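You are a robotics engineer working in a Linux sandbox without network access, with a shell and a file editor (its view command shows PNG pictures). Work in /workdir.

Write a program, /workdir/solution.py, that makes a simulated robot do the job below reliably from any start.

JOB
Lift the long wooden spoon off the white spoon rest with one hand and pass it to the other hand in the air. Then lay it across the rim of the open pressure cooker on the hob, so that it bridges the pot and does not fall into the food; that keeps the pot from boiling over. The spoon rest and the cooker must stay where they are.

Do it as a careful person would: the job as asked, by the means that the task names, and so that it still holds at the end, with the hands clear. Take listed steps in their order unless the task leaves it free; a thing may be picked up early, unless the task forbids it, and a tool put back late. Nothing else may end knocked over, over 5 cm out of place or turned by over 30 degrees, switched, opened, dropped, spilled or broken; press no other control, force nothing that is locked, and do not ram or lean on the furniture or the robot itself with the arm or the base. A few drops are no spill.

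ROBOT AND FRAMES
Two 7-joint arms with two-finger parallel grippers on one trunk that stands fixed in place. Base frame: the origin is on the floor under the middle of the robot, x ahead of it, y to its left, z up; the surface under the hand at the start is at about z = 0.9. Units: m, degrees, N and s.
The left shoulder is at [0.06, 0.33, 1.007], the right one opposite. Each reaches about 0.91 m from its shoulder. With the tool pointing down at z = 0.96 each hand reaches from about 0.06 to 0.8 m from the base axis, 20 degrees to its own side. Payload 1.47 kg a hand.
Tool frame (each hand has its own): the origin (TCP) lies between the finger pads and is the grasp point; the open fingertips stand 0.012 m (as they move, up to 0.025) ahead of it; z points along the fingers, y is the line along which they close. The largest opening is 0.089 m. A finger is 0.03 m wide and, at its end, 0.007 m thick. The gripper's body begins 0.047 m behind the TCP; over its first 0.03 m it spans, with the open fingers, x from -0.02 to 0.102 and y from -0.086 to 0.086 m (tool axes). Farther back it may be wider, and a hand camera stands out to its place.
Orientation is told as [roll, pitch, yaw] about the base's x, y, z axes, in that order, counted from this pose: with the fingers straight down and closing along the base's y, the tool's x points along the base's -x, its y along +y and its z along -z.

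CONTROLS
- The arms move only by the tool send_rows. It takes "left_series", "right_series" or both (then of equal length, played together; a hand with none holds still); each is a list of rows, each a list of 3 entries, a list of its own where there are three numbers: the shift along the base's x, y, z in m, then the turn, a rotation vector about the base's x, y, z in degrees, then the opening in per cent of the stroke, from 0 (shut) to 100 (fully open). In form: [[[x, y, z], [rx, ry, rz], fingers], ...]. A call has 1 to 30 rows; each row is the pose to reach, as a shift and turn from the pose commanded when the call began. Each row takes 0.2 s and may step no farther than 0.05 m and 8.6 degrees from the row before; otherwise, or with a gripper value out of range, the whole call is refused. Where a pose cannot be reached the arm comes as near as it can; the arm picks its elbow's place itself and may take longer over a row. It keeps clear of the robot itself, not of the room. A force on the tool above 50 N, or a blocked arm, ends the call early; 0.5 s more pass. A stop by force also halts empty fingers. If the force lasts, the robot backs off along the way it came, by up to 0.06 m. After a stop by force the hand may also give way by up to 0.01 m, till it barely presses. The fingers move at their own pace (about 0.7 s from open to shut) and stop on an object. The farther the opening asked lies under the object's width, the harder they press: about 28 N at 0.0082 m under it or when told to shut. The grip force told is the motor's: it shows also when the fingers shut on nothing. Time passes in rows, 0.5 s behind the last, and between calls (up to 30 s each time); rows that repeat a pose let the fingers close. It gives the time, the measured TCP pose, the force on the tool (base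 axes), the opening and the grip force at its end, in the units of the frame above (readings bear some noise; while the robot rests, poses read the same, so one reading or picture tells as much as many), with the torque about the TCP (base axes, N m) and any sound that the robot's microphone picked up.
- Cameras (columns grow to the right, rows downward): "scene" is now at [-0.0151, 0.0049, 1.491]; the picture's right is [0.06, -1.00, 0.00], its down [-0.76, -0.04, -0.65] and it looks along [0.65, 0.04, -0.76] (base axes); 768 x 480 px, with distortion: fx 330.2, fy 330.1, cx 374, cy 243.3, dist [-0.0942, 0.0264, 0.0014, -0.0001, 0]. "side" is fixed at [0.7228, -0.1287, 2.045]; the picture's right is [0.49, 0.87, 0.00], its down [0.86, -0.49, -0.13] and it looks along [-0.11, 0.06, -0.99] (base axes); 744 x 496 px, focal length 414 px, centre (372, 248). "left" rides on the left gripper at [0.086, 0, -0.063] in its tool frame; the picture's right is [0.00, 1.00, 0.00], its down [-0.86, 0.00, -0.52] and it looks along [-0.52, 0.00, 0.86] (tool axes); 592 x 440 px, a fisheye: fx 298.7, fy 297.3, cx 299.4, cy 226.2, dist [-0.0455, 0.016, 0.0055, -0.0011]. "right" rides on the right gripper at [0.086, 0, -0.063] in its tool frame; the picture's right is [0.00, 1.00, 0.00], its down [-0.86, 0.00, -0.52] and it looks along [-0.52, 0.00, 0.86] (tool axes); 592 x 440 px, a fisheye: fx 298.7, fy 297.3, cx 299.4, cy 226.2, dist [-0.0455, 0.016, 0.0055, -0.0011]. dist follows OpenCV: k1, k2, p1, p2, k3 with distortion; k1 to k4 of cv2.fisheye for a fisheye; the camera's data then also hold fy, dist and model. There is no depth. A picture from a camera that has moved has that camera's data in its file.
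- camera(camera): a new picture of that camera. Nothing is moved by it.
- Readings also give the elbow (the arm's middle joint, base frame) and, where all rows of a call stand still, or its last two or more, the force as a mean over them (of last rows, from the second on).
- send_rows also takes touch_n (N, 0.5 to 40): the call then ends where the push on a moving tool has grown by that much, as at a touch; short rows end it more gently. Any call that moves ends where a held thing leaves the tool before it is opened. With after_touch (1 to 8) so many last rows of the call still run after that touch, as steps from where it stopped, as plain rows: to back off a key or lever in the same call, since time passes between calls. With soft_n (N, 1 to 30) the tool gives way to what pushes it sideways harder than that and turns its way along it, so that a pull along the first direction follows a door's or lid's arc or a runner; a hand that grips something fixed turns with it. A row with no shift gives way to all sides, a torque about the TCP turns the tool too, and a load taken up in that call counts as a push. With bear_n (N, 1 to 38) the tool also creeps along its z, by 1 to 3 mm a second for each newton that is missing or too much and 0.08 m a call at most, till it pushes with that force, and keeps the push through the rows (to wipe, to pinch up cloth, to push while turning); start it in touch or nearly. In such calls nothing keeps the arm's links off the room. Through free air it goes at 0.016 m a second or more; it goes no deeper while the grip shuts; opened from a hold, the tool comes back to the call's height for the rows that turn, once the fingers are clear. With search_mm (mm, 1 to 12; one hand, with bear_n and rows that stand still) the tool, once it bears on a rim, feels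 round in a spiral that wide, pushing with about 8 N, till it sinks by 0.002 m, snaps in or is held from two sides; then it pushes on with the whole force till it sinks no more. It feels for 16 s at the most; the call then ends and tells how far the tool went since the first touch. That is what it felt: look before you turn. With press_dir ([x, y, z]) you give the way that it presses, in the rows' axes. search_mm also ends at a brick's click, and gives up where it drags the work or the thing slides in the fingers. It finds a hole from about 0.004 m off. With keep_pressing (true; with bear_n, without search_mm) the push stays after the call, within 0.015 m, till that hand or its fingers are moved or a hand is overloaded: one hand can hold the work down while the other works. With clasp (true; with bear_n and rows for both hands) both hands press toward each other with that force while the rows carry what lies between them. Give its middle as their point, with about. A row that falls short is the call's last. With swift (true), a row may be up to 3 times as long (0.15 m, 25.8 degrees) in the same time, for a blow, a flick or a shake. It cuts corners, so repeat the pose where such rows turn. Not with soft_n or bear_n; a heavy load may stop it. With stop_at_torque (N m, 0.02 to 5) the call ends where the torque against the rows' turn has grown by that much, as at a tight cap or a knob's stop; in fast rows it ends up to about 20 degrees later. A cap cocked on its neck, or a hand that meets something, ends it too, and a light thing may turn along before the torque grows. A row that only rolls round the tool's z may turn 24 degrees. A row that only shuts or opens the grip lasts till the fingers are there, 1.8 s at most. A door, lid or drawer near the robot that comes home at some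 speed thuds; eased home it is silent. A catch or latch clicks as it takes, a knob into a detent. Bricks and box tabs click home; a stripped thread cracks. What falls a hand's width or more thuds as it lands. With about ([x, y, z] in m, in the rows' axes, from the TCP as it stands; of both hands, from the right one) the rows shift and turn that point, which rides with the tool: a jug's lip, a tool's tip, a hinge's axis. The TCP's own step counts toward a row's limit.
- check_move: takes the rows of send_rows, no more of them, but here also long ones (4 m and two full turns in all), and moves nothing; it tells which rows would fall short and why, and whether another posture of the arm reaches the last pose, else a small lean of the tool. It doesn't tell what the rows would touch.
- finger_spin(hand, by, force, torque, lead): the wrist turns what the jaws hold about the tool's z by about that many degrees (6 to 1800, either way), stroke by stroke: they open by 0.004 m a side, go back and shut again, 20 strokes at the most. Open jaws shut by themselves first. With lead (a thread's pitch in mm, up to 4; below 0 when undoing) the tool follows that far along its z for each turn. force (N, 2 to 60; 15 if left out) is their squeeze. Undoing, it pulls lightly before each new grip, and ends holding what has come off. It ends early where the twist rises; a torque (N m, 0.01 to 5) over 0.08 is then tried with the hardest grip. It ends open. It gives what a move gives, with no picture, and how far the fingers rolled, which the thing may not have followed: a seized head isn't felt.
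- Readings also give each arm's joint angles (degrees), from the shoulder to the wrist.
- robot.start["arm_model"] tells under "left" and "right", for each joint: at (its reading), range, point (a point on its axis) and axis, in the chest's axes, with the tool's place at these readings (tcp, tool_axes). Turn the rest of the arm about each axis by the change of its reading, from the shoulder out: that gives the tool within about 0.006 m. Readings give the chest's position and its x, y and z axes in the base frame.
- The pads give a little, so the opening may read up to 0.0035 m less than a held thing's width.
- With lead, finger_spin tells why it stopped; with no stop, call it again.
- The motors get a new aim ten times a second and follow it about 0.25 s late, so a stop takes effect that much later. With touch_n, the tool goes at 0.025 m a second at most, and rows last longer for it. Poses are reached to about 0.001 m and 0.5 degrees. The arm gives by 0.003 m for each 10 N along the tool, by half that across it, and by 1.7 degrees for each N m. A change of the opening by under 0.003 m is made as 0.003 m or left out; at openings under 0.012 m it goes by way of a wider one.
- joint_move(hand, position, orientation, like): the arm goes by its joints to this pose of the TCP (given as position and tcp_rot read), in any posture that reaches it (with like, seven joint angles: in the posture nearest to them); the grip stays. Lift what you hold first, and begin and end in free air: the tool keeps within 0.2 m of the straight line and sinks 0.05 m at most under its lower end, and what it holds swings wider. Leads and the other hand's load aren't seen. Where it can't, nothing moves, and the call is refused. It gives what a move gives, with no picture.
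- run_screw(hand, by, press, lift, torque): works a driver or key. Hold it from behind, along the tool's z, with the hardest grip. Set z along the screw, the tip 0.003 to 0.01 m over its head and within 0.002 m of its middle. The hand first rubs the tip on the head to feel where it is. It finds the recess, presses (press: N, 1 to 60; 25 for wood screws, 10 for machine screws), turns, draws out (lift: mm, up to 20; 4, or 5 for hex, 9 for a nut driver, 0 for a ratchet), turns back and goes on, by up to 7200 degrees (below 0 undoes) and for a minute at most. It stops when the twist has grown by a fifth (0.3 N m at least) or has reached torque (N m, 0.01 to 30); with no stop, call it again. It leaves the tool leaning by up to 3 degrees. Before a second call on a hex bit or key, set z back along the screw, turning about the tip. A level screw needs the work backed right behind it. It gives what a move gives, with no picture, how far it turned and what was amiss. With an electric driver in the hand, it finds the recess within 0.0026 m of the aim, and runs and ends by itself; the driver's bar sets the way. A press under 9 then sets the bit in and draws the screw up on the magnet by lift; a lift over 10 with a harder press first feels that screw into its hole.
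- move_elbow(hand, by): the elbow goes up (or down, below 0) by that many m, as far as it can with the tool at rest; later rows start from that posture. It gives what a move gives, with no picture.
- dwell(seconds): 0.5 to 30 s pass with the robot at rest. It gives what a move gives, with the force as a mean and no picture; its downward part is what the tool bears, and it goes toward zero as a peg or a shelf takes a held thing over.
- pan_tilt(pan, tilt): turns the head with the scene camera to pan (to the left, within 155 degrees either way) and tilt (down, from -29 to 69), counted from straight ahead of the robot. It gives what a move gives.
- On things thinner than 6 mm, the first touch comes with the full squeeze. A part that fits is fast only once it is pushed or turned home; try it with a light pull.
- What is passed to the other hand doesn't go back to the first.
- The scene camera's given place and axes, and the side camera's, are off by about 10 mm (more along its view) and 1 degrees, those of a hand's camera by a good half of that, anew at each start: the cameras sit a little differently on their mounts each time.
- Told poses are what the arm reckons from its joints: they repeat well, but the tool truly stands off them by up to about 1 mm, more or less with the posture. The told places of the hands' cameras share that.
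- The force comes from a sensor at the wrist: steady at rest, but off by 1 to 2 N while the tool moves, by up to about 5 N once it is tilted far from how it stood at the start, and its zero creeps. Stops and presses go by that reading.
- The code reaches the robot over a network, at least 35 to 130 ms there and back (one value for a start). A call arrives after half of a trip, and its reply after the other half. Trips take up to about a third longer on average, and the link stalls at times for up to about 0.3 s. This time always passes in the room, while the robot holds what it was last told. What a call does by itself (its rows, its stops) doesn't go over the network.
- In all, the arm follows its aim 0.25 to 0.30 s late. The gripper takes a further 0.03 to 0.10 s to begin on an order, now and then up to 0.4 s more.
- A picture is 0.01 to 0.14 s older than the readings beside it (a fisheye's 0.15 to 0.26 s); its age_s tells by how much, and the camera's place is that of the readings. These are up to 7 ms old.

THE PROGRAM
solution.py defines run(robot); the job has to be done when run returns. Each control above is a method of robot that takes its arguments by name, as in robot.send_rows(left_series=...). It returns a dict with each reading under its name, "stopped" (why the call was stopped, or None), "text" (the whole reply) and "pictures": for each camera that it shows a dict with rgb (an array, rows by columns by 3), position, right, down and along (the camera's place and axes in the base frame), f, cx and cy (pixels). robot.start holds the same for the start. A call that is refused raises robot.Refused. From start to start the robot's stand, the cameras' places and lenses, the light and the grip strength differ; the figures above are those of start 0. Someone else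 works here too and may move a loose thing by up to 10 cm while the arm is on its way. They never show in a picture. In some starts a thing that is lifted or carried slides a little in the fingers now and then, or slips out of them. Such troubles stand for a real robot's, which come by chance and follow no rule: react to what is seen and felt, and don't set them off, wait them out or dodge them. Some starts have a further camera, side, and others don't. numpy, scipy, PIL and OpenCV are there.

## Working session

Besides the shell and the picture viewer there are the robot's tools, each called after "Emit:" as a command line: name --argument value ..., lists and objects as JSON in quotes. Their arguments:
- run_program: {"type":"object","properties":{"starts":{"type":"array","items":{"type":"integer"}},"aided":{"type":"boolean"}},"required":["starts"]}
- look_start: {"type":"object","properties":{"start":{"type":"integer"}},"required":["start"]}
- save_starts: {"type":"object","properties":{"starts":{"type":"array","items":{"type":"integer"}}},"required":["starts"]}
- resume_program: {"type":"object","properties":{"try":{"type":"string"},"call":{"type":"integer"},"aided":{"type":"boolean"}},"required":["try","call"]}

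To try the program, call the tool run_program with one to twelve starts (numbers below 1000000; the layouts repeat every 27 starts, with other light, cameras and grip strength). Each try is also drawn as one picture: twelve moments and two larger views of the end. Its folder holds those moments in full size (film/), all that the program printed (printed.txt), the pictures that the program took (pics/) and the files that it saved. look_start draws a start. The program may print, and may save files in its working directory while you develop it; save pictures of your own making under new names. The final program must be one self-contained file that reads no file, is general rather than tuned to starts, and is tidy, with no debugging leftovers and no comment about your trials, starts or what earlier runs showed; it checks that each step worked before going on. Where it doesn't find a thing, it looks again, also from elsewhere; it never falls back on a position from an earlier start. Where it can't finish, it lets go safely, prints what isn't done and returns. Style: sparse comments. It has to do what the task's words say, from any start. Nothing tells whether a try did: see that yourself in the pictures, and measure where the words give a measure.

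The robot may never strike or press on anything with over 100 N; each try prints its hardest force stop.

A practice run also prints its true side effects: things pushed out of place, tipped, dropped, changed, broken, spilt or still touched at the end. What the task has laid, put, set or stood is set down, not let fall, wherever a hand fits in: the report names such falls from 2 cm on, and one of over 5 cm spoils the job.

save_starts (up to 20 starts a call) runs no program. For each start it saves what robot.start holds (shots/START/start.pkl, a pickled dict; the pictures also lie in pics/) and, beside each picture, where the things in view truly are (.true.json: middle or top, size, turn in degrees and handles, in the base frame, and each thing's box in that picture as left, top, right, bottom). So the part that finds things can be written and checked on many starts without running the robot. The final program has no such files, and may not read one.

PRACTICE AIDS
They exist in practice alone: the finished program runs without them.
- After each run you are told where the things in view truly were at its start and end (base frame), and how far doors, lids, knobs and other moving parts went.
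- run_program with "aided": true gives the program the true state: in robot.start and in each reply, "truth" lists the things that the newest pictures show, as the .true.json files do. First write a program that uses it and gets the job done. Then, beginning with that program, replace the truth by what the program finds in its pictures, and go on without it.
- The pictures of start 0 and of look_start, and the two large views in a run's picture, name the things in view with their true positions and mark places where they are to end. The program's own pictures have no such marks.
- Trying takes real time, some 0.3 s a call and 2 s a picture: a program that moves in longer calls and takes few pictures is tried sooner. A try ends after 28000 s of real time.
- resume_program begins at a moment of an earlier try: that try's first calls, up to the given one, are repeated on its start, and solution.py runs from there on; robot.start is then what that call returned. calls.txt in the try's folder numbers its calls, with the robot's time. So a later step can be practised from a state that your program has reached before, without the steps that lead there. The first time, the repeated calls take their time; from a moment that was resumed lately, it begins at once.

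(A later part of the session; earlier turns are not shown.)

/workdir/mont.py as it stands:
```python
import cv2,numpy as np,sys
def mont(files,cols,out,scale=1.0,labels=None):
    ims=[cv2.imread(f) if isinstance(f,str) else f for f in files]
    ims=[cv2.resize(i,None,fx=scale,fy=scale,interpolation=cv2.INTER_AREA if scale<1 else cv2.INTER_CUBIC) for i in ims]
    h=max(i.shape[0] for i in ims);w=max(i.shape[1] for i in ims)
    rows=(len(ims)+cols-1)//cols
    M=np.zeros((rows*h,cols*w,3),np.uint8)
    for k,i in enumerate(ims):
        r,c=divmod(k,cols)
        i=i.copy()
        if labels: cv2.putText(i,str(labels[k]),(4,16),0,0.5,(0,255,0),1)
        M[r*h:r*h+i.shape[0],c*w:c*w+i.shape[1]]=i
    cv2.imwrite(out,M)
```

View /workdir/v/m1.png

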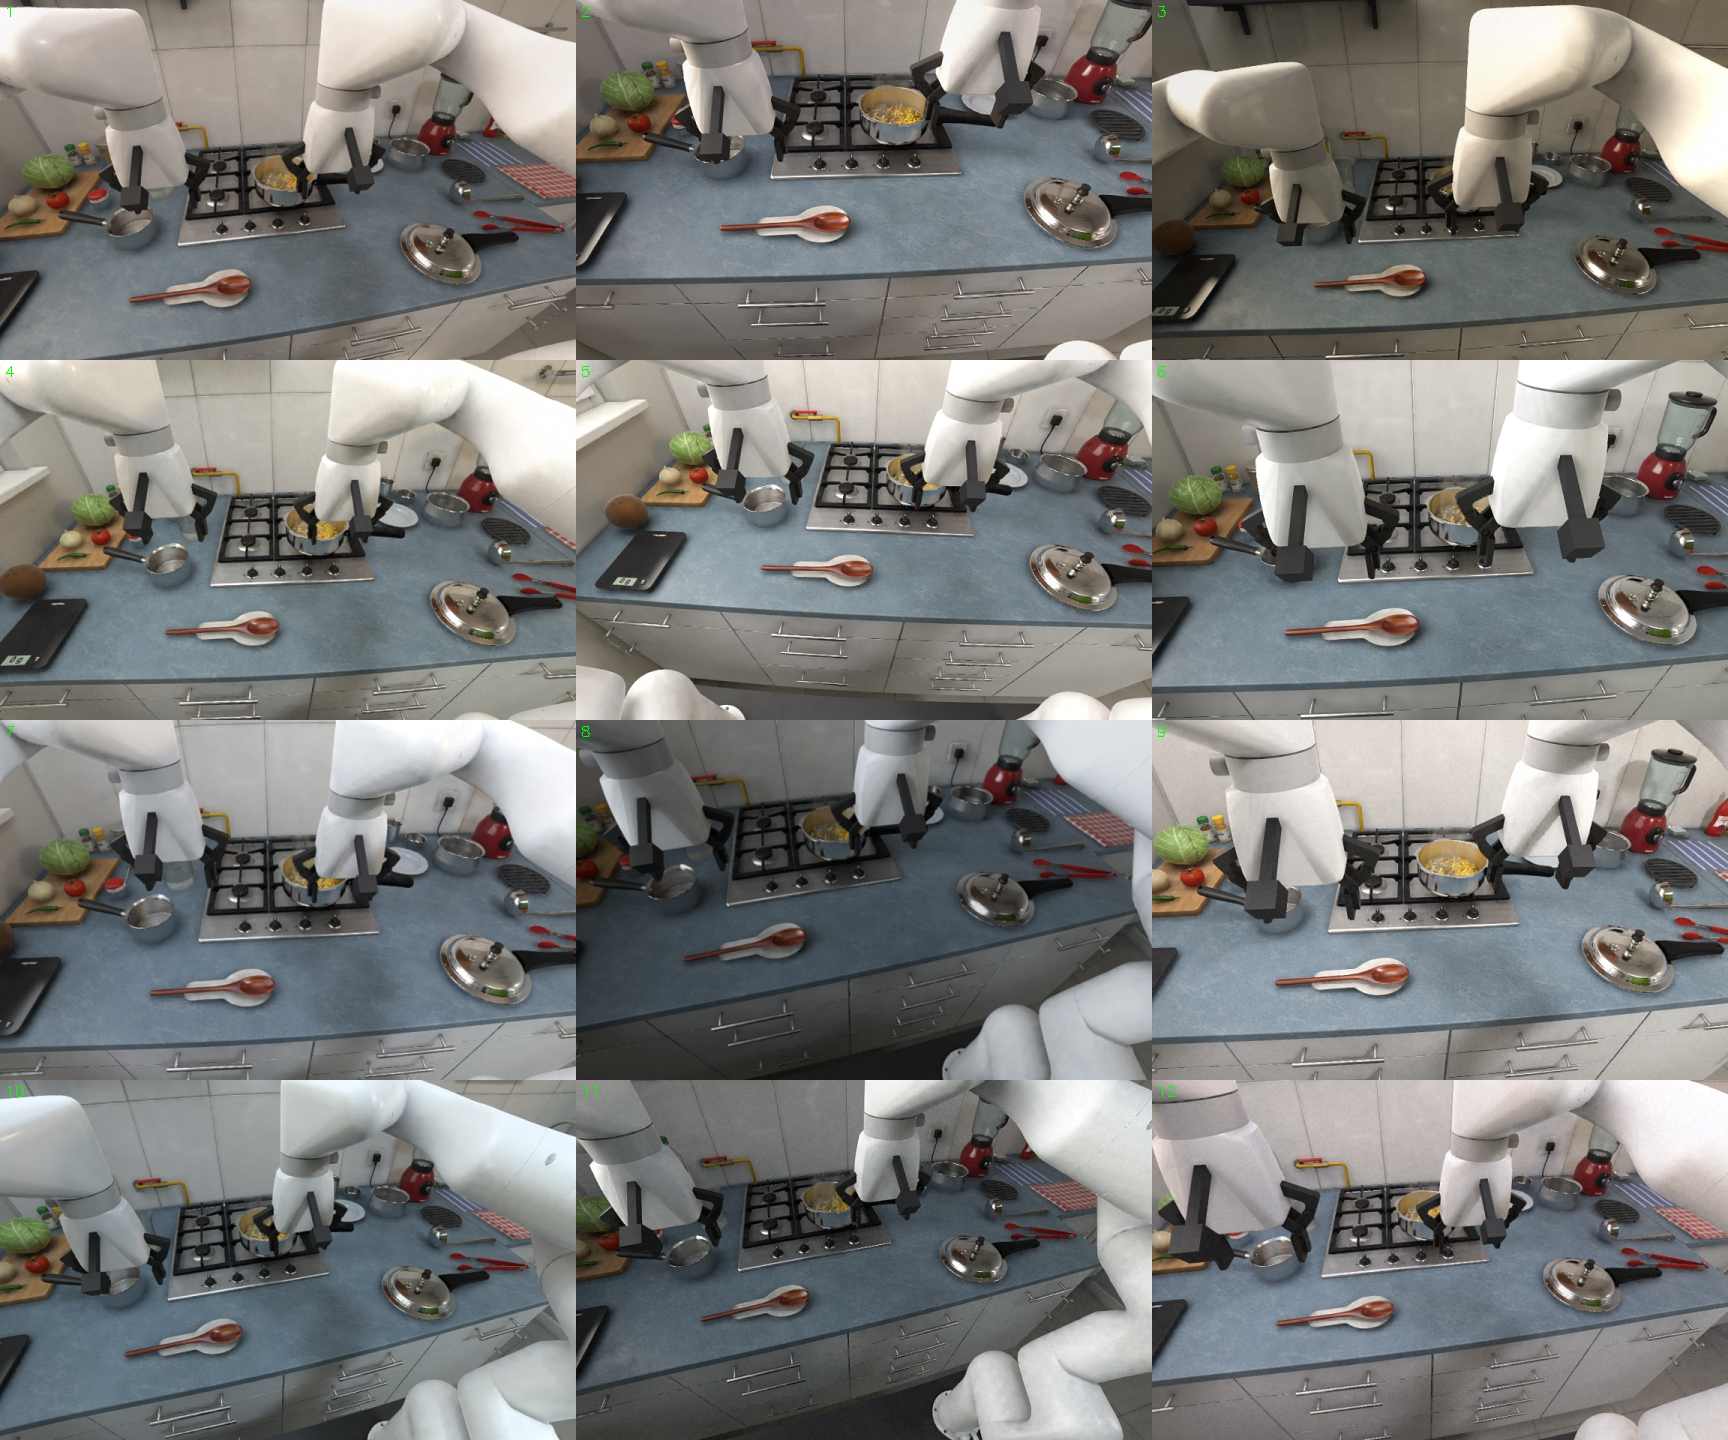

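View /workdir/v/m2.png

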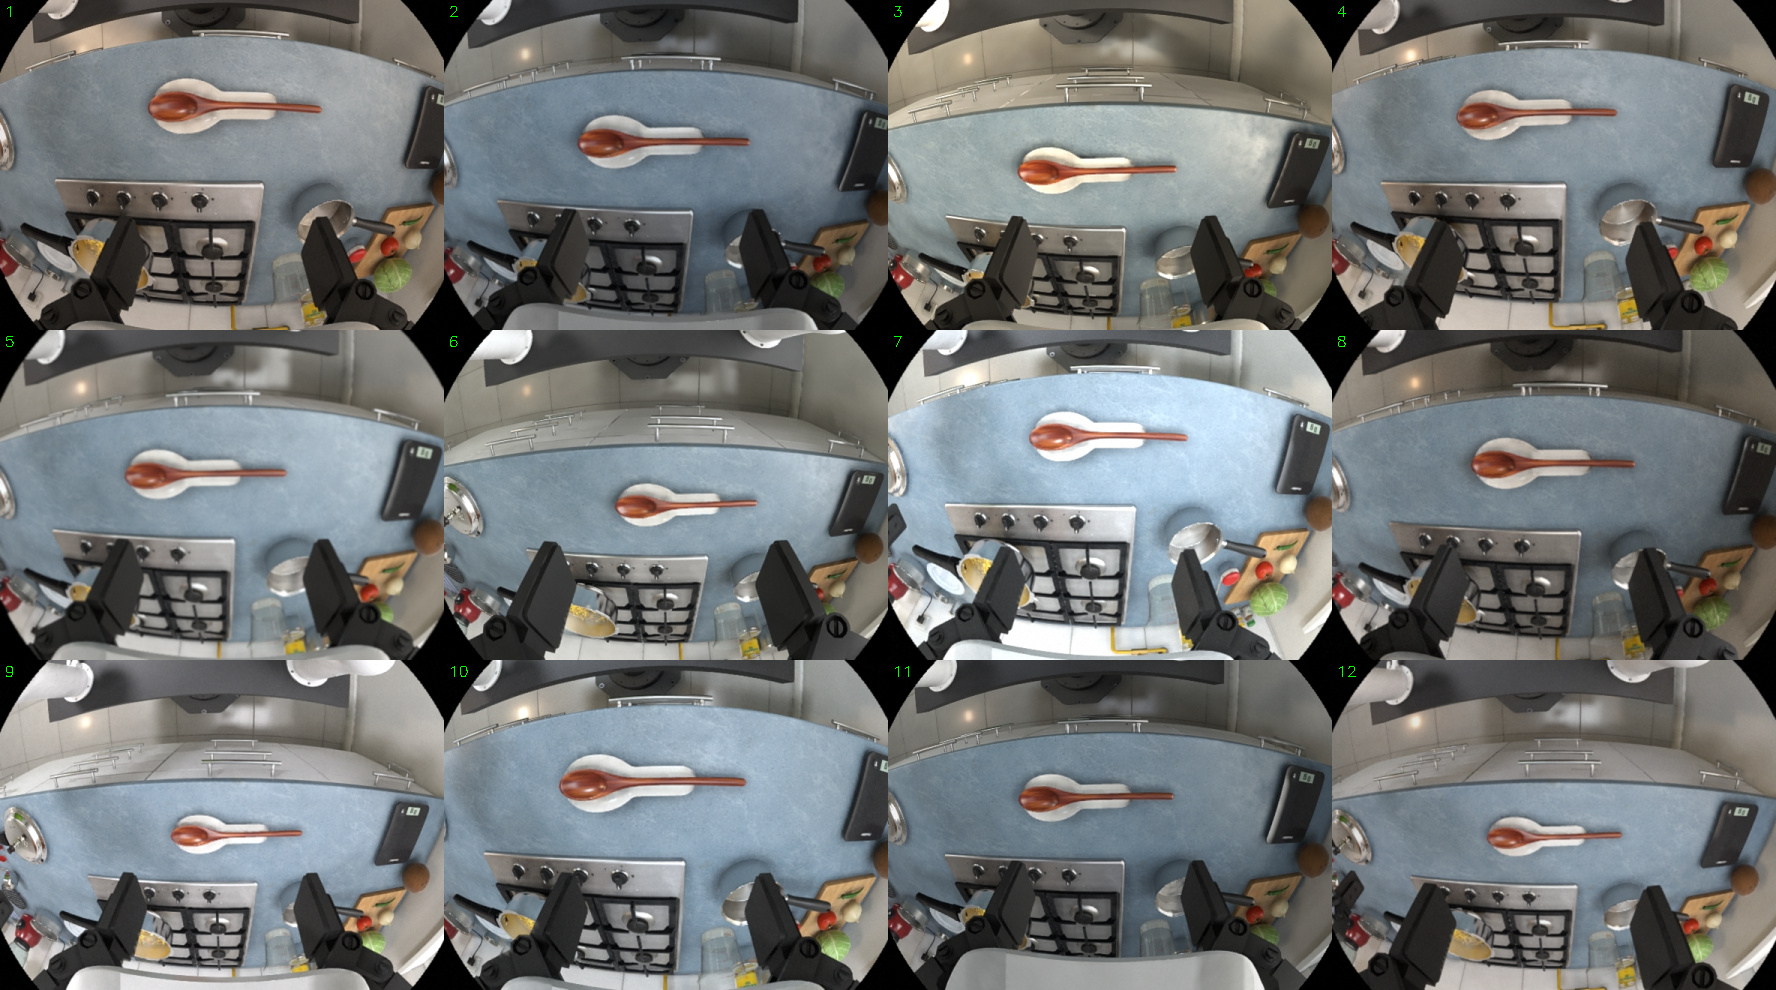

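```bash
cd /workdir; python3 -c "
from mont import mont
import cv2,json,pickle
def crop(n,cam,name,m=15,W=800):
    im=cv2.imread(f'shots/{n}/pics/000_{cam}.png')
    t=[t for t in json.load(open(f'shots/{n}/pics/000_{cam}.true.json'))['things'] if t['name']==name][0]
    l,tp,r,b=t['box']
    c=im[max(0,tp-m):b+m,max(0,l-m):r+m]
    s=W/c.shape[1]
    return cv2.resize(c,None,fx=s,fy=s,interpolation=cv2.INTER_CUBIC)
mont([crop(10,'left','wooden spoon',30),crop(7,'scene','wooden spoon',25),crop(9,'scene','pressure cooker'),crop(9,'side','pressure cooker'),crop(10,'right','pressure cooker'),crop(10,'right','wooden spoon',25)],2,'v/m1.png')
for n in range(0,40,3):
    s=pickle.load(open(f'shots/{n}/start.pkl','rb'))
    p=s['pictures']['left']; import numpy as np
    print(n,np.round(p['position']-s['left_position'],4),p['along'],p['f'],p['cx'],p['cy'],p.get('model'),p['rgb'].shape,s['pictures']['scene']['f'],s['pictures']['scene']['position'],s['pictures']['side']['position'])
"
```

```text
0 [-0.0866  0.0001  0.0634] [ 5.168e-01  2.000e-04 -8.562e-01] 298.7 299.4 226.2 fisheye (440, 592, 3) 330.2 [-0.0151  0.0049  1.491 ] [ 0.7228 -0.1287  2.045 ]
3 [-0.0861  0.0006  0.0634] [ 0.5182 -0.001  -0.8552] 298.7 299.4 226.2 fisheye (440, 592, 3) 372.2 [ 0.0055 -0.0063  1.5165] [ 0.9104 -0.0677  1.998 ]
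6 [-0.0858 -0.0002  0.0638] [ 5.168e-01  3.000e-04 -8.561e-01] 298.7 299.4 226.2 fisheye (440, 592, 3) 445.3 [-0.0034 -0.0068  1.5114] [ 0.6179 -0.4039  1.9999]
9 [-0.086  -0.0003  0.0634] [ 5.157e-01  2.000e-04 -8.568e-01] 298.7 299.4 226.2 fisheye (440, 592, 3) 438.1 [-0.0042 -0.0094  1.5101] [0.8696 0.1433 1.9839]
12 [-0.086  -0.0002  0.0636] [ 5.146e-01  1.000e-04 -8.574e-01] 298.7 299.4 226.2 fisheye (440, 592, 3) 378.5 [-0.0078 -0.0157  1.5044] [ 0.6138 -0.4555  1.9796]
15 [-0.0865 -0.0003  0.0637] [ 5.155e-01 -1.000e-04 -8.568e-01] 298.7 299.4 226.2 fisheye (440, 592, 3) 323.9 [-0.0101 -0.0126  1.4998] [ 0.7157 -0.3976  1.9926]
18 [-0.0864  0.0004  0.0635] [ 5.165e-01 -7.000e-04 -8.562e-01] 298.7 299.4 226.2 fisheye (440, 592, 3) 335.6 [-0.0044  0.0069  1.5091] [ 0.8319 -0.0548  2.0228]
21 [-0.0865 -0.0001  0.0633] [ 0.5155 -0.0021 -0.8569] 298.7 299.4 226.2 fisheye (440, 592, 3) 334.4 [-0.0047 -0.0051  1.5084] [ 0.5924 -0.0125  2.0478]
24 [-0.0861  0.      0.0632] [ 0.5192 -0.0012 -0.8546] 298.7 299.4 226.2 fisheye (440, 592, 3) 343.2 [-0.0197  0.0047  1.4853] [ 0.7168 -0.2581  2.0217]
27 [-0.0861  0.0002  0.0633] [ 0.5176  0.0013 -0.8556] 298.7 299.4 226.2 fisheye (440, 592, 3) 356.0 [-0.0033 -0.0214  1.5168] [0.5961 0.0183 2.0516]
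30 [-0.0871  0.0002  0.063 ] [ 5.162e-01 -1.000e-04 -8.565e-01] 298.7 299.4 226.2 fisheye (440, 592, 3) 328.9 [-1.1100e-02 -2.0000e-04  1.4967e+00] [ 0.9353 -0.0143  1.986 ]
33 [-0.0863 -0.0004  0.0635] [ 5.165e-01  4.000e-04 -8.562e-01] 298.7 299.4 226.2 fisheye (440, 592, 3) 413.3 [-0.0128 -0.0224  1.4984] [ 0.7817 -0.3722  1.9889]
36 [-0.0864  0.0004  0.0636] [ 5.175e-01 -1.000e-04 -8.557e-01] 298.7 299.4 226.2 fisheye (440, 592, 3) 445.0 [-0.0125  0.0019  1.4946] [ 0.7208 -0.0477  2.0459]
39 [-0.0864  0.0002  0.0634] [ 0.5184 -0.0015 -0.8551] 298.7 299.4 226.2 fisheye (440, 592, 3) 403.8 [-2.1000e-03 -4.0000e-04  1.5138e+00] [ 0.6005 -0.1722  2.0523]
```

View /workdir/v/m1.png

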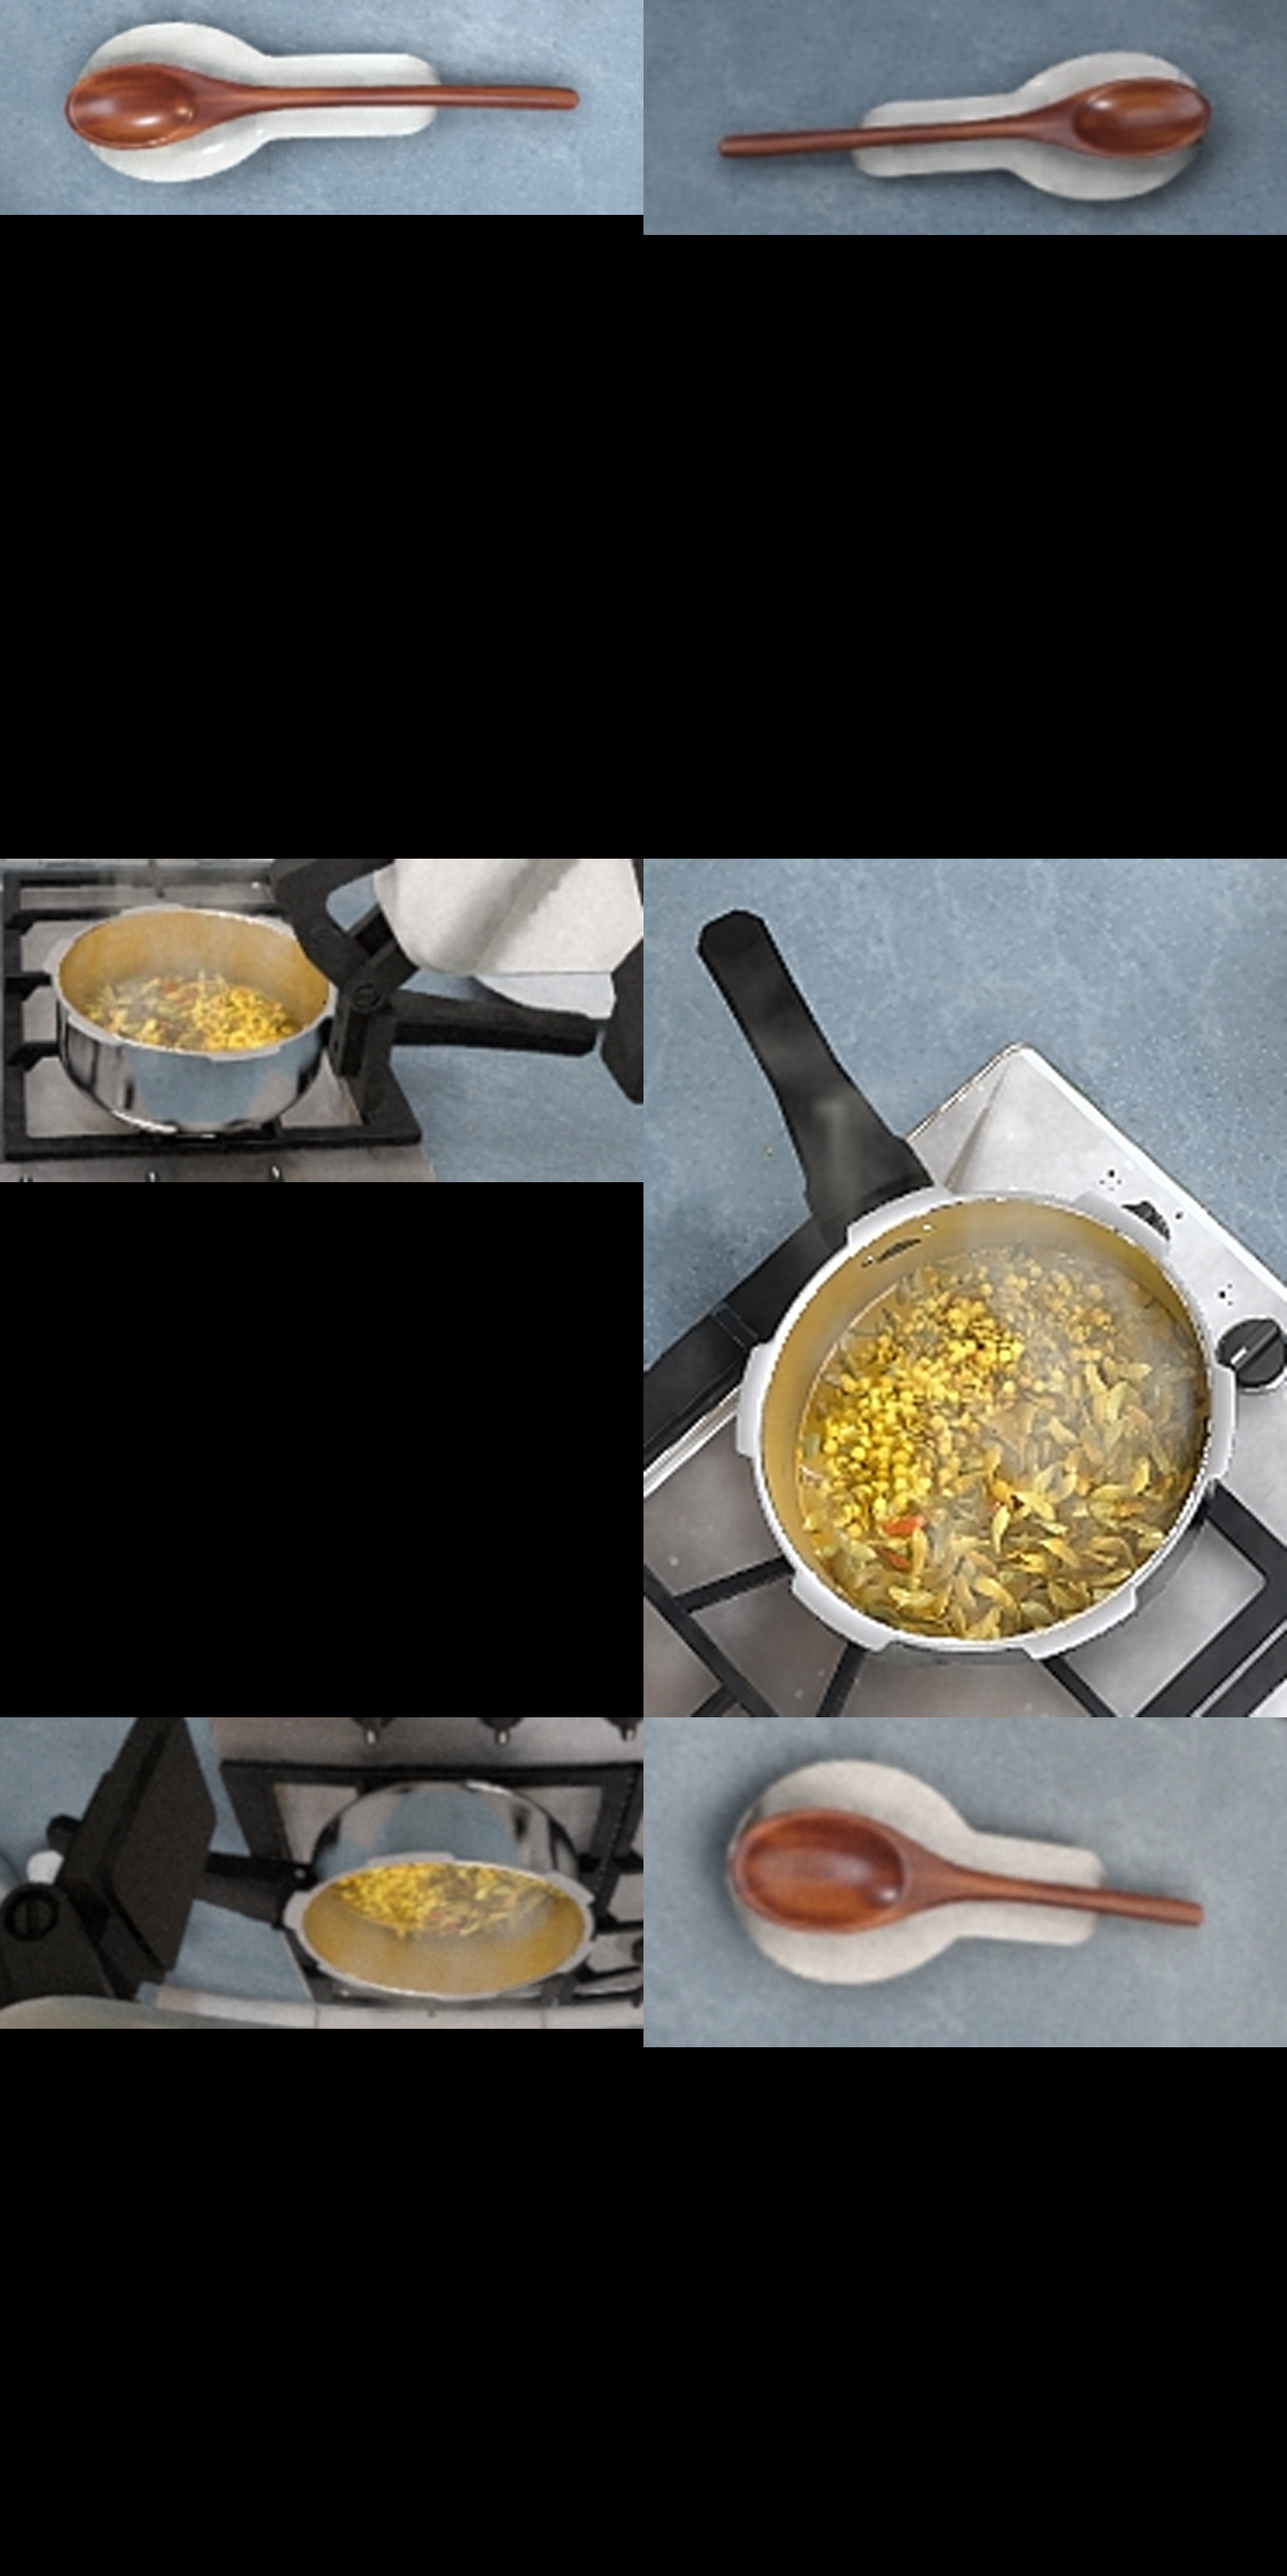

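```bash
cd /workdir; cat > kin.py <<'E'
import numpy as np,pickle
from scipy.spatial.transform import Rotation as Rot
from scipy.optimize import least_squares
s=pickle.load(open('shots/0/start.pkl','rb'))
def fk(m,q):
    R=np.eye(3);t=np.zeros(3);pts=[]
    for a,p,d in zip(m['axis'],m['point'],np.radians(np.array(q)-m['at'])):
        p=np.array(p);pts.append(R@p+t)
        Q=Rot.from_rotvec(np.array(a)/np.linalg.norm(a)*d).as_matrix()
        t=t+R@(p-Q@p);R=R@Q
    return R@m['tcp']+t+[0,0,1.007],R@np.array(m['tool_axes']).T,np.array(pts)+[0,0,1.007]
def tool(az,lean):
    a=np.radians(az);l=np.radians(lean)
    h=np.array([np.cos(a),np.sin(a),0]);up=np.array([0,0,1.])
    x=h*np.cos(l)+up*np.sin(l);z=h*np.sin(l)-up*np.cos(l)
    return np.c_[x,np.cross(z,x),z]
def ik(h,p,R,q0):
    m=s['arm_model'][h];lo,hi=np.array(m['range']).T
    def f(q):
        P,Q,_=fk(m,q)
        return np.r_[(P-p)*1000,np.degrees(Rot.from_matrix(Q@R.T).as_rotvec())*3,(q-q0)*0.01]
    r=least_squares(f,np.clip(q0,lo+1,hi-1),bounds=(lo,hi))
    return r.x,np.linalg.norm(r.fun[:6])
if __name__=='__main__':
    np.set_printoptions(precision=3,suppress=True,linewidth=150)
    ql=np.array(s['arm_model']['left']['at']);qr=np.array(s['arm_model']['right']['at'])
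    ql[6]=120;qr[6]=-40
    for x in(.38,.48):
        q,e=ik('left',[x,.25,.927],tool(90,0),ql);print('pick',q.round(),e)
    for x,y in((.42,.1),(.48,.05),(.48,-.05)):
        q,e=ik('left',[x,y,1.0],tool(90,0),ql);print('hoL',q.round(),e,fk(s['arm_model']['left'],q)[2][[3,4,6]].ravel())
        q,e=ik('right',[x,y-.13,1.0],tool(90,30),qr);print('hoR',q.round(),e,fk(s['arm_model']['right'],q)[2][[3,4,6]].ravel())
    for x in(.7,.8,.85):
      for az in(0,15,30,50):
        for l in (25,30,35):
          q,e=ik('right',[x-.01,-.15,1.055],tool(az,l),qr);print('lay',x,az,l,q.round(),round(e,1))
E
python3 kin.py
```

```text
pick [ 55. -32. -38. 147. -22.  61. 122.] 0.0038170587858009524
pick [ 56.  -7. -44. 130.  -6.  56. 106.] 0.0028321271593287315
hoL [ 65. -11. -30. 121.  -6.  68. 127.] 0.0022812902935443182 [0.08  0.351 1.303 0.36  0.146 1.247 0.42  0.1   1.15 ]
hoR [ 77. -17. -44. 132.  19.  45. -68.] 0.005059986539172167 [ 0.085 -0.387  1.298  0.349 -0.178  1.2    0.42  -0.105  1.13 ]
hoL [ 62.   6. -30. 105.   3.  70. 121.] 0.0013371630361888281 [0.12  0.273 1.293 0.415 0.089 1.247 0.48  0.05  1.15 ]
hoR [ 67.  -7. -45. 123.  28.  54. -84.] 0.0049979932233299015 [ 0.094 -0.346  1.302  0.404 -0.211  1.21   0.48  -0.155  1.13 ]
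hoL [ 62.  19. -24.  88.   8.  74. 127.] 0.0011204777988570818 [ 0.146  0.215  1.268  0.419 -0.004  1.247  0.48  -0.05   1.15 ]
hoR [ 89. -39. -71. 127. -10.  56. -65.] 0.0032914842687859704 [ 0.108 -0.502  1.245  0.411 -0.331  1.198  0.48  -0.255  1.13 ]
lay 0.7 0 25 [ 52.  21. -41.  90.   9.  50.  11.] 0.0
lay 0.7 0 30 [ 56.  18. -43.  96.   6.  41.  14.] 0.0
lay 0.7 0 35 [ 59.  16. -46. 102.   2.  33.  17.] 0.0
lay 0.7 15 25 [ 48.  20. -38.  91.  16.  49.  -9.] 0.0
lay 0.7 15 30 [ 51.  17. -39.  97.  16.  40.  -9.] 0.0
lay 0.7 15 35 [ 53.  14. -40. 103.  16.  32.  -9.] 0.0
lay 0.7 30 25 [ 43.  20. -35.  89.  24.  52. -29.] 0.0
lay 0.7 30 30 [ 45.  17. -36.  95.  26.  44. -32.] 0.0
lay 0.7 30 35 [ 46.  14. -36. 101.  30.  37. -35.] 0.0
lay 0.7 50 25 [ 35.  22. -31.  83.  32.  61. -53.] 0.0
lay 0.7 50 30 [ 37.  20. -32.  89.  37.  56. -58.] 0.0
lay 0.7 50 35 [ 38.  18. -33.  93.  42.  51. -63.] 0.0
lay 0.8 0 25 [ 30.  45. -29.  51.  16.  64.   9.] 0.0
lay 0.8 0 30 [ 35.  40. -33.  63.  17.  53.   8.] 0.0
lay 0.8 0 35 [ 40.  37. -36.  72.  16.  43.   8.] 0.0
lay 0.8 15 25 [ 27.  43. -26.  53.  21.  63.  -9.] 0.0
lay 0.8 15 30 [ 31.  38. -28.  64.  23.  52. -12.] 0.0
lay 0.8 15 35 [ 34.  35. -30.  73.  25.  42. -14.] 0.0
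lay 0.8 30 25 [ 22.  44. -21.  49.  25.  66. -26.] 0.0
lay 0.8 30 30 [ 25.  39. -23.  61.  29.  56. -31.] 0.0
lay 0.8 30 35 [ 28.  35. -25.  70.  34.  47. -35.] 0.0
lay 0.8 50 25 [ 11.  54.  -8.  29.  23.  78. -43.] 0.0
lay 0.8 50 30 [ 16.  44. -15.  49.  33.  68. -51.] 0.0
lay 0.8 50 35 [ 18.  40. -17.  59.  40.  61. -56.] 0.0
lay 0.85 0 25 [16. 60. -7. 23.  0. 69. 14.] 14.9
lay 0.85 0 30 [17. 60. -9. 23.  1. 67. 14.] 3.2
lay 0.85 0 35 [ 27.  50. -28.  46.  16.  53.   9.] 0.0
lay 0.85 15 25 [13. 59.  1. 23.  0. 69. -2.] 13.4
lay 0.85 15 30 [13. 60. -2. 23.  4. 67. -3.] 1.3
lay 0.85 15 35 [ 23.  48. -22.  49.  23.  51. -11.] 0.0
lay 0.85 30 25 [  9.  60.   9.  23.   0.  69. -18.] 16.0
lay 0.85 30 30 [  8.  60.   9.  23.   1.  68. -19.] 4.6
lay 0.85 30 35 [ 17.  50. -15.  43.  28.  56. -29.] 0.0
lay 0.85 50 25 [  5.  60.  18.  23.   0.  71. -39.] 25.8
lay 0.85 50 30 [  3.  61.  21.  23.   0.  70. -40.] 16.4
lay 0.85 50 35 [  2.  62.  24.  23.   1.  68. -41.] 7.2
```

```bash
cd /workdir; cat > solution.py <<'E'
import pickle
import numpy as np
from scipy.spatial.transform import Rotation as Rot
np.set_printoptions(precision=4,suppress=True,linewidth=160)
R0=np.diag([-1.,1,-1]);UP=np.array([0,0,1.])
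def tool(az,lean):
    a=np.radians(az);l=np.radians(lean)
    h=np.array([np.cos(a),np.sin(a),0])
    x=h*np.cos(l)+UP*np.sin(l);z=h*np.sin(l)-UP*np.cos(l)
    return np.c_[x,np.cross(z,x),z]
class B:
    def __init__(s,robot):
        s.r=robot;s.last=robot.start;s.grip={'left':100,'right':100};s.log=[('start',dict(robot.start))]
    def pose(s,h):
        return np.array(s.last[h+'_position']),Rot.from_euler('xyz',s.last[h+'_tcp_rot'],degrees=True).as_matrix()@R0
    def send(s,tag,**k):
        r=s.r.send_rows(**k);s.last=r
        print(tag,r['time_s'],r['stopped'],list(r.get('pictures',{})))
        for h in('left','right'):
            if h+'_series' in k: print('   ',h,r[h+'_position'],r[h+'_tcp_rot'],r[h+'_ft_force'],r[h+'_torque'],r[h+'_grip_width'],r[h+'_gripper_force'],r[h+'_joint angles'])
        return r
    def move(s,tag,h,p=None,R=None,g=None,step=.03,**k):
        p0,Q=s.pose(h)
        d=np.zeros(3) if p is None else np.array(p)-p0
        w=np.zeros(3) if R is None else Rot.from_matrix(R@Q.T).as_rotvec(degrees=True)
        if g is not None:s.grip[h]=g
        n=min(30,int(max(np.linalg.norm(d)/step,np.linalg.norm(w)/8))+1)
        return s.send(tag,**{h+'_series':[[list(d*i/n),list(w*i/n),s.grip[h]] for i in range(1,n+1)]},**k)
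    def pic(s,tag,*cams):
        for c in cams:
            r=s.r.camera(camera=c);d=dict(s.last);d.update(r);s.log.append((tag,d))
        for t in r.get('truth',[]):
            if t['name']=='wooden spoon':print('   T',t)
        return r
def run(robot):
    b=B(robot)
    try: go(b,robot)
    finally: pickle.dump(b.log,open('log.pkl','wb'))
def go(b,robot):
    tr=robot.start['truth']
    print(type(tr))
    if isinstance(tr,dict):tr=tr['things']
    T={t['name']:t for t in tr}
    x=T['spoon rest']['centre'][0]
    b.send('spin',left_series=[[[0,0.1*i/12,0],[0,0,0],100] for i in range(3,13,3)])
    r=b.send('spin',left_series=[[[0,0,0],[0,0,22.5*i],100] for i in range(1,13)])
    print(r['text'])
    b.move('above','left',[x,.2,1.12],tool(90,0));r=b.pic('above','left');print(r['text'],list(r))
    b.move('above','left',[x,.25,1.0],tool(90,0),g=45);b.pic('above2','left')
    b.move('rside','right',[x-.16,.02,.99],tool(30,50));b.pic('rside','right')
    b.move('rwait','right',[x,-.15,1.08],tool(90,30));b.pic('rwait','right','scene')
    b.move('down','left',[x,.25,.94],tool(90,0));b.pic('low','left')
    r=b.move('touch','left',[x,.25,.915],tool(90,0),step=.003,touch_n=3);print(r['text'])
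    p,_=b.pose('left')
    b.move('up','left',p+[0,0,.004])
    r=b.move('grip','left',g=0);b.pic('grip','left','scene')
    b.move('lift','left',[x,.25,1.02],step=.015);b.pic('lift','left','right','scene')
    b.move('ho','left',[x,.12,1.02],step=.02);b.pic('ho','left','right','scene')
    p,_=b.pose('left')
    R=tool(90,30)
    c=p+[0,-.125,-.017+.012]
    q=c-R[:,2]*.008
    b.move('pre','right',q+[0,0,.06],R,g=60);b.pic('pre','left','right','scene')
    b.move('in','right',q,R,step=.015);b.pic('in','left','right','scene')
    b.move('gripR','right',g=0)
    b.move('openL','left',g=60)
    b.move('awayL','left',p+[0,.05,.08]);b.pic('away','left','right','scene')
    b.move('awayL','left',p+[0,.2,.1])
    pot=np.array([x+.32,-.15,1.034])
    b.move('upR','right',[x,-.1,1.13],tool(60,30))
    b.move('upR','right',pot+[-.14,-.04,.1],tool(15,30));b.pic('pot1','right','scene')
    b.move('upR','right',pot+[-.012,-.003,.1],tool(15,26));b.pic('pot2','right','scene')
    b.move('dn','right',pot+[-.012,-.003,.04],tool(15,26));b.pic('pot3','right')
    r=b.move('touch','right',pot+[-.012,-.003,0],tool(15,26),step=.002,touch_n=1.5);print(r['text']);b.pic('pot4','right','scene')
    b.move('open','right',g=50);b.pic('pot5','right')
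    b.move('upR','right',pot+[-.012,-.003,.1],tool(15,26));b.pic('pot6','right')
    b.move('upR','right',pot+[-.3,-.15,.2],tool(15,26));b.pic('end','right','scene','side')
E
```

```text
(no output)
```

Emit:
run_program --starts '[0]' --aided true

```text
start 0: the program ran to its end; ended at 54 s after 61 calls; force stops 0; side effects: none; picture: runs/003_start0/film.png
truly, at the start (base frame, m): wooden spoon middle [0.479, 0.139, 0.917], turned -90.0 degrees; pressure cooker middle [0.777, -0.236, 0.989], turned -105.0 degrees; spoon rest middle [0.48, 0.1, 0.914], turned -90.0 degrees; front left burner knob middle [0.681, 0.065, 0.921], turned to 0.0 degrees (shut 0.0, open 165.0); back left burner knob middle [0.681, -0.023, 0.921], turned to 0.0 degrees (shut 0.0, open 165.0)
truly, at the end (base frame, m): wooden spoon middle [0.806, -0.15, 1.042], turned -165.0 degrees; pressure cooker middle [0.777, -0.236, 0.989], turned -105.0 degrees; milk pan middle [0.725, 0.41, 0.949], turned 82.0 degrees; spoon rest middle [0.48, 0.1, 0.914], turned -90.0 degrees; kitchen scale tare button middle [0.404, 0.595, 0.919], slid to -0.0 (shut 0.0, open 0.002); whistle weight middle [0.5, -0.57, 0.973], turned -90.0 degrees; front right burner knob middle [0.681, -0.199, 0.921], turned to 0.0 degrees (shut 0.0, open 165.0); front left burner knob middle [0.681, 0.065, 0.921], turned to 0.0 degrees (shut 0.0, open 165.0); kitchen scale middle [0.49, 0.65, 0.909], turned -90.0 degrees; top pan unit pan drawer middle [0.588, 0.15, 0.78], slid to 0.0 (shut 0.0, open 0.475); back right burner knob middle [0.681, -0.111, 0.921], turned to 0.0 degrees (shut 0.0, open 165.0); pressure cooker lid middle [0.5, -0.656, 0.938], turned -90.0 degrees; back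 left burner knob middle [0.681, -0.023, 0.921], turned to 0.0 degrees (shut 0.0, open 165.0)
truly, parts that move: front left burner knob turns from 0 (shut) to 165 (open) degrees: 0 at the start, 0 to 0 on the way, 0 at the end; back left burner knob turns from 0 (shut) to 165 (open) degrees: 0 at the start, 0 to 0 on the way, 0 at the end; top pan unit pan drawer slides from 0 (shut) to 475 (open) mm: 0 at the start, 0 to 0 on the way, 0 at the end; back right burner knob turns from 0 (shut) to 165 (open) degrees: 0 at the start, 0 to 0 on the way, 0 at the end; kitchen scale tare button slides from 0 (shut) to 2 (open) mm: -0 at the start, -0 to -0 on the way, -0 at the end; front right burner knob turns from 0 (shut) to 165 (open) degrees: 0 at the start, 0 to 0 on the way, 0 at the end; top drawer unit drawer slides from 0 (shut) to 475 (open) mm: 0 at the start, 0 to 0 on the way, 0 at the end; middle pan unit pan drawer slides from 0 (shut) to 475 (open) mm: 0 at the start, 0 to 0 on the way, 0 at the end
 (right hand): the force on the tool changed by as much as was asked; the commanded pose now lies on the row's line, as far along as the tool got []
    right [0.7884, -0.1536, 1.0535] [0.1, 26.0, -165.0] [-0.5, 0.0, 0.6] [-0.02, -0.01, 0.01] 0.0157 27.8 [24.3, 39.9, -19.4, 57.3, 15.9, 58.8, -8.2]
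time_s: 47.3
left_position: [0.4797, 0.3195, 1.12]
left_tcp_rot: [-0.4, 0.0, -90.2]
left_ft_force: [0.0, 0.4, -0.2]
left_torque: [-0.05, 0.0, 0.0]
left_grip_width: 0.0532
left_gripper_force: 0.1
left_joint angles: [-1.9, -10.1, 2.9, 102.6, 0.5, 88.0, 90.8]
left_elbow: [0.0598, 0.3271, 1.305]
right_position: [0.7884, -0.1536, 1.0535]
right_tcp_rot: [0.1, 26.0, -165.0]
right_ft_force: [-0.5, 0.0, 0.6]
right_torque: [-0.02, -0.01, 0.01]
right_grip_width: 0.0157
right_gripper_force: 27.8
right_joint angles: [24.3, 39.9, -19.4, 57.3, 15.9, 58.8, -8.2]
right_elbow: [0.2729, -0.253, 1.1998]
right joints allow a turn about the tool's z of: [190.0, -180.0]
chest position: [0.0, -0.0001, 1.007]
chest axes: [[1.0, 0.0, 0.0], [0.0, 1.0, 0.0], [0.0, 0.0, 1.0]]
head pan, tilt: [3.3, 49.7]
stopped in row 13 (right hand): the force on the tool changed by as much as was asked; the commanded pose now lies on the row's line, as far along as the tool got
   T {'name': 'wooden spoon', 'centre': [0.806, -0.149, 1.043], 'size': [0.306, 0.049, 0.017], 'yaw': -165.0, 'tilt': 10, 'foot_top_z': [1.028, 1.057], 'handles': [[0.884, -0.128, 1.041]]}
open 48.5 None []
    right [0.7884, -0.1536, 1.0535] [0.1, 26.0, -165.0] [-0.1, 0.1, 0.2] [-0.01, 0.0, 0.01] 0.0448 0.1 [24.3, 39.9, -19.4, 57.3, 15.9, 58.8, -8.2]
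   T {'name': 'wooden spoon', 'centre': [0.806, -0.15, 1.042], 'size': [0.306, 0.049, 0.017], 'yaw': -165.0, 'tilt': 0, 'foot_top_z': [1.033, 1.051], 'handles': [[0.885, -0.129, 1.041]]}
upR 50.0 None []
    right [0.7867, -0.1521, 1.125] [0.1, 26.0, -164.9] [-0.3, 0.3, -0.2] [-0.04, -0.05, -0.02] 0.0448 0.0 [16.7, 52.2, -14.5, 22.3, 13.6, 80.1, -4.0]
   T {'name': 'wooden spoon', 'centre': [0.806, -0.15, 1.042], 'size': [0.306, 0.049, 0.017], 'yaw': -165.0, 'tilt': 0, 'foot_top_z': [1.033, 1.051], 'handles': [[0.885, -0.129, 1.041]]}
upR 53.6 None []
    right [0.4995, -0.3016, 1.2351] [-0.5, 26.0, -165.3] [-0.2, 0.3, 0.2] [-0.05, -0.02, -0.02] 0.0448 0.1 [27.1, -23.7, -18.9, 103.6, -4.3, 73.1, -6.5]
   T {'name': 'wooden spoon', 'centre': [0.806, -0.15, 1.042], 'size': [0.306, 0.049, 0.017], 'yaw': -165.0, 'tilt': 0, 'foot_top_z': [1.033, 1.051], 'handles': [[0.885, -0.129, 1.041]]}
```

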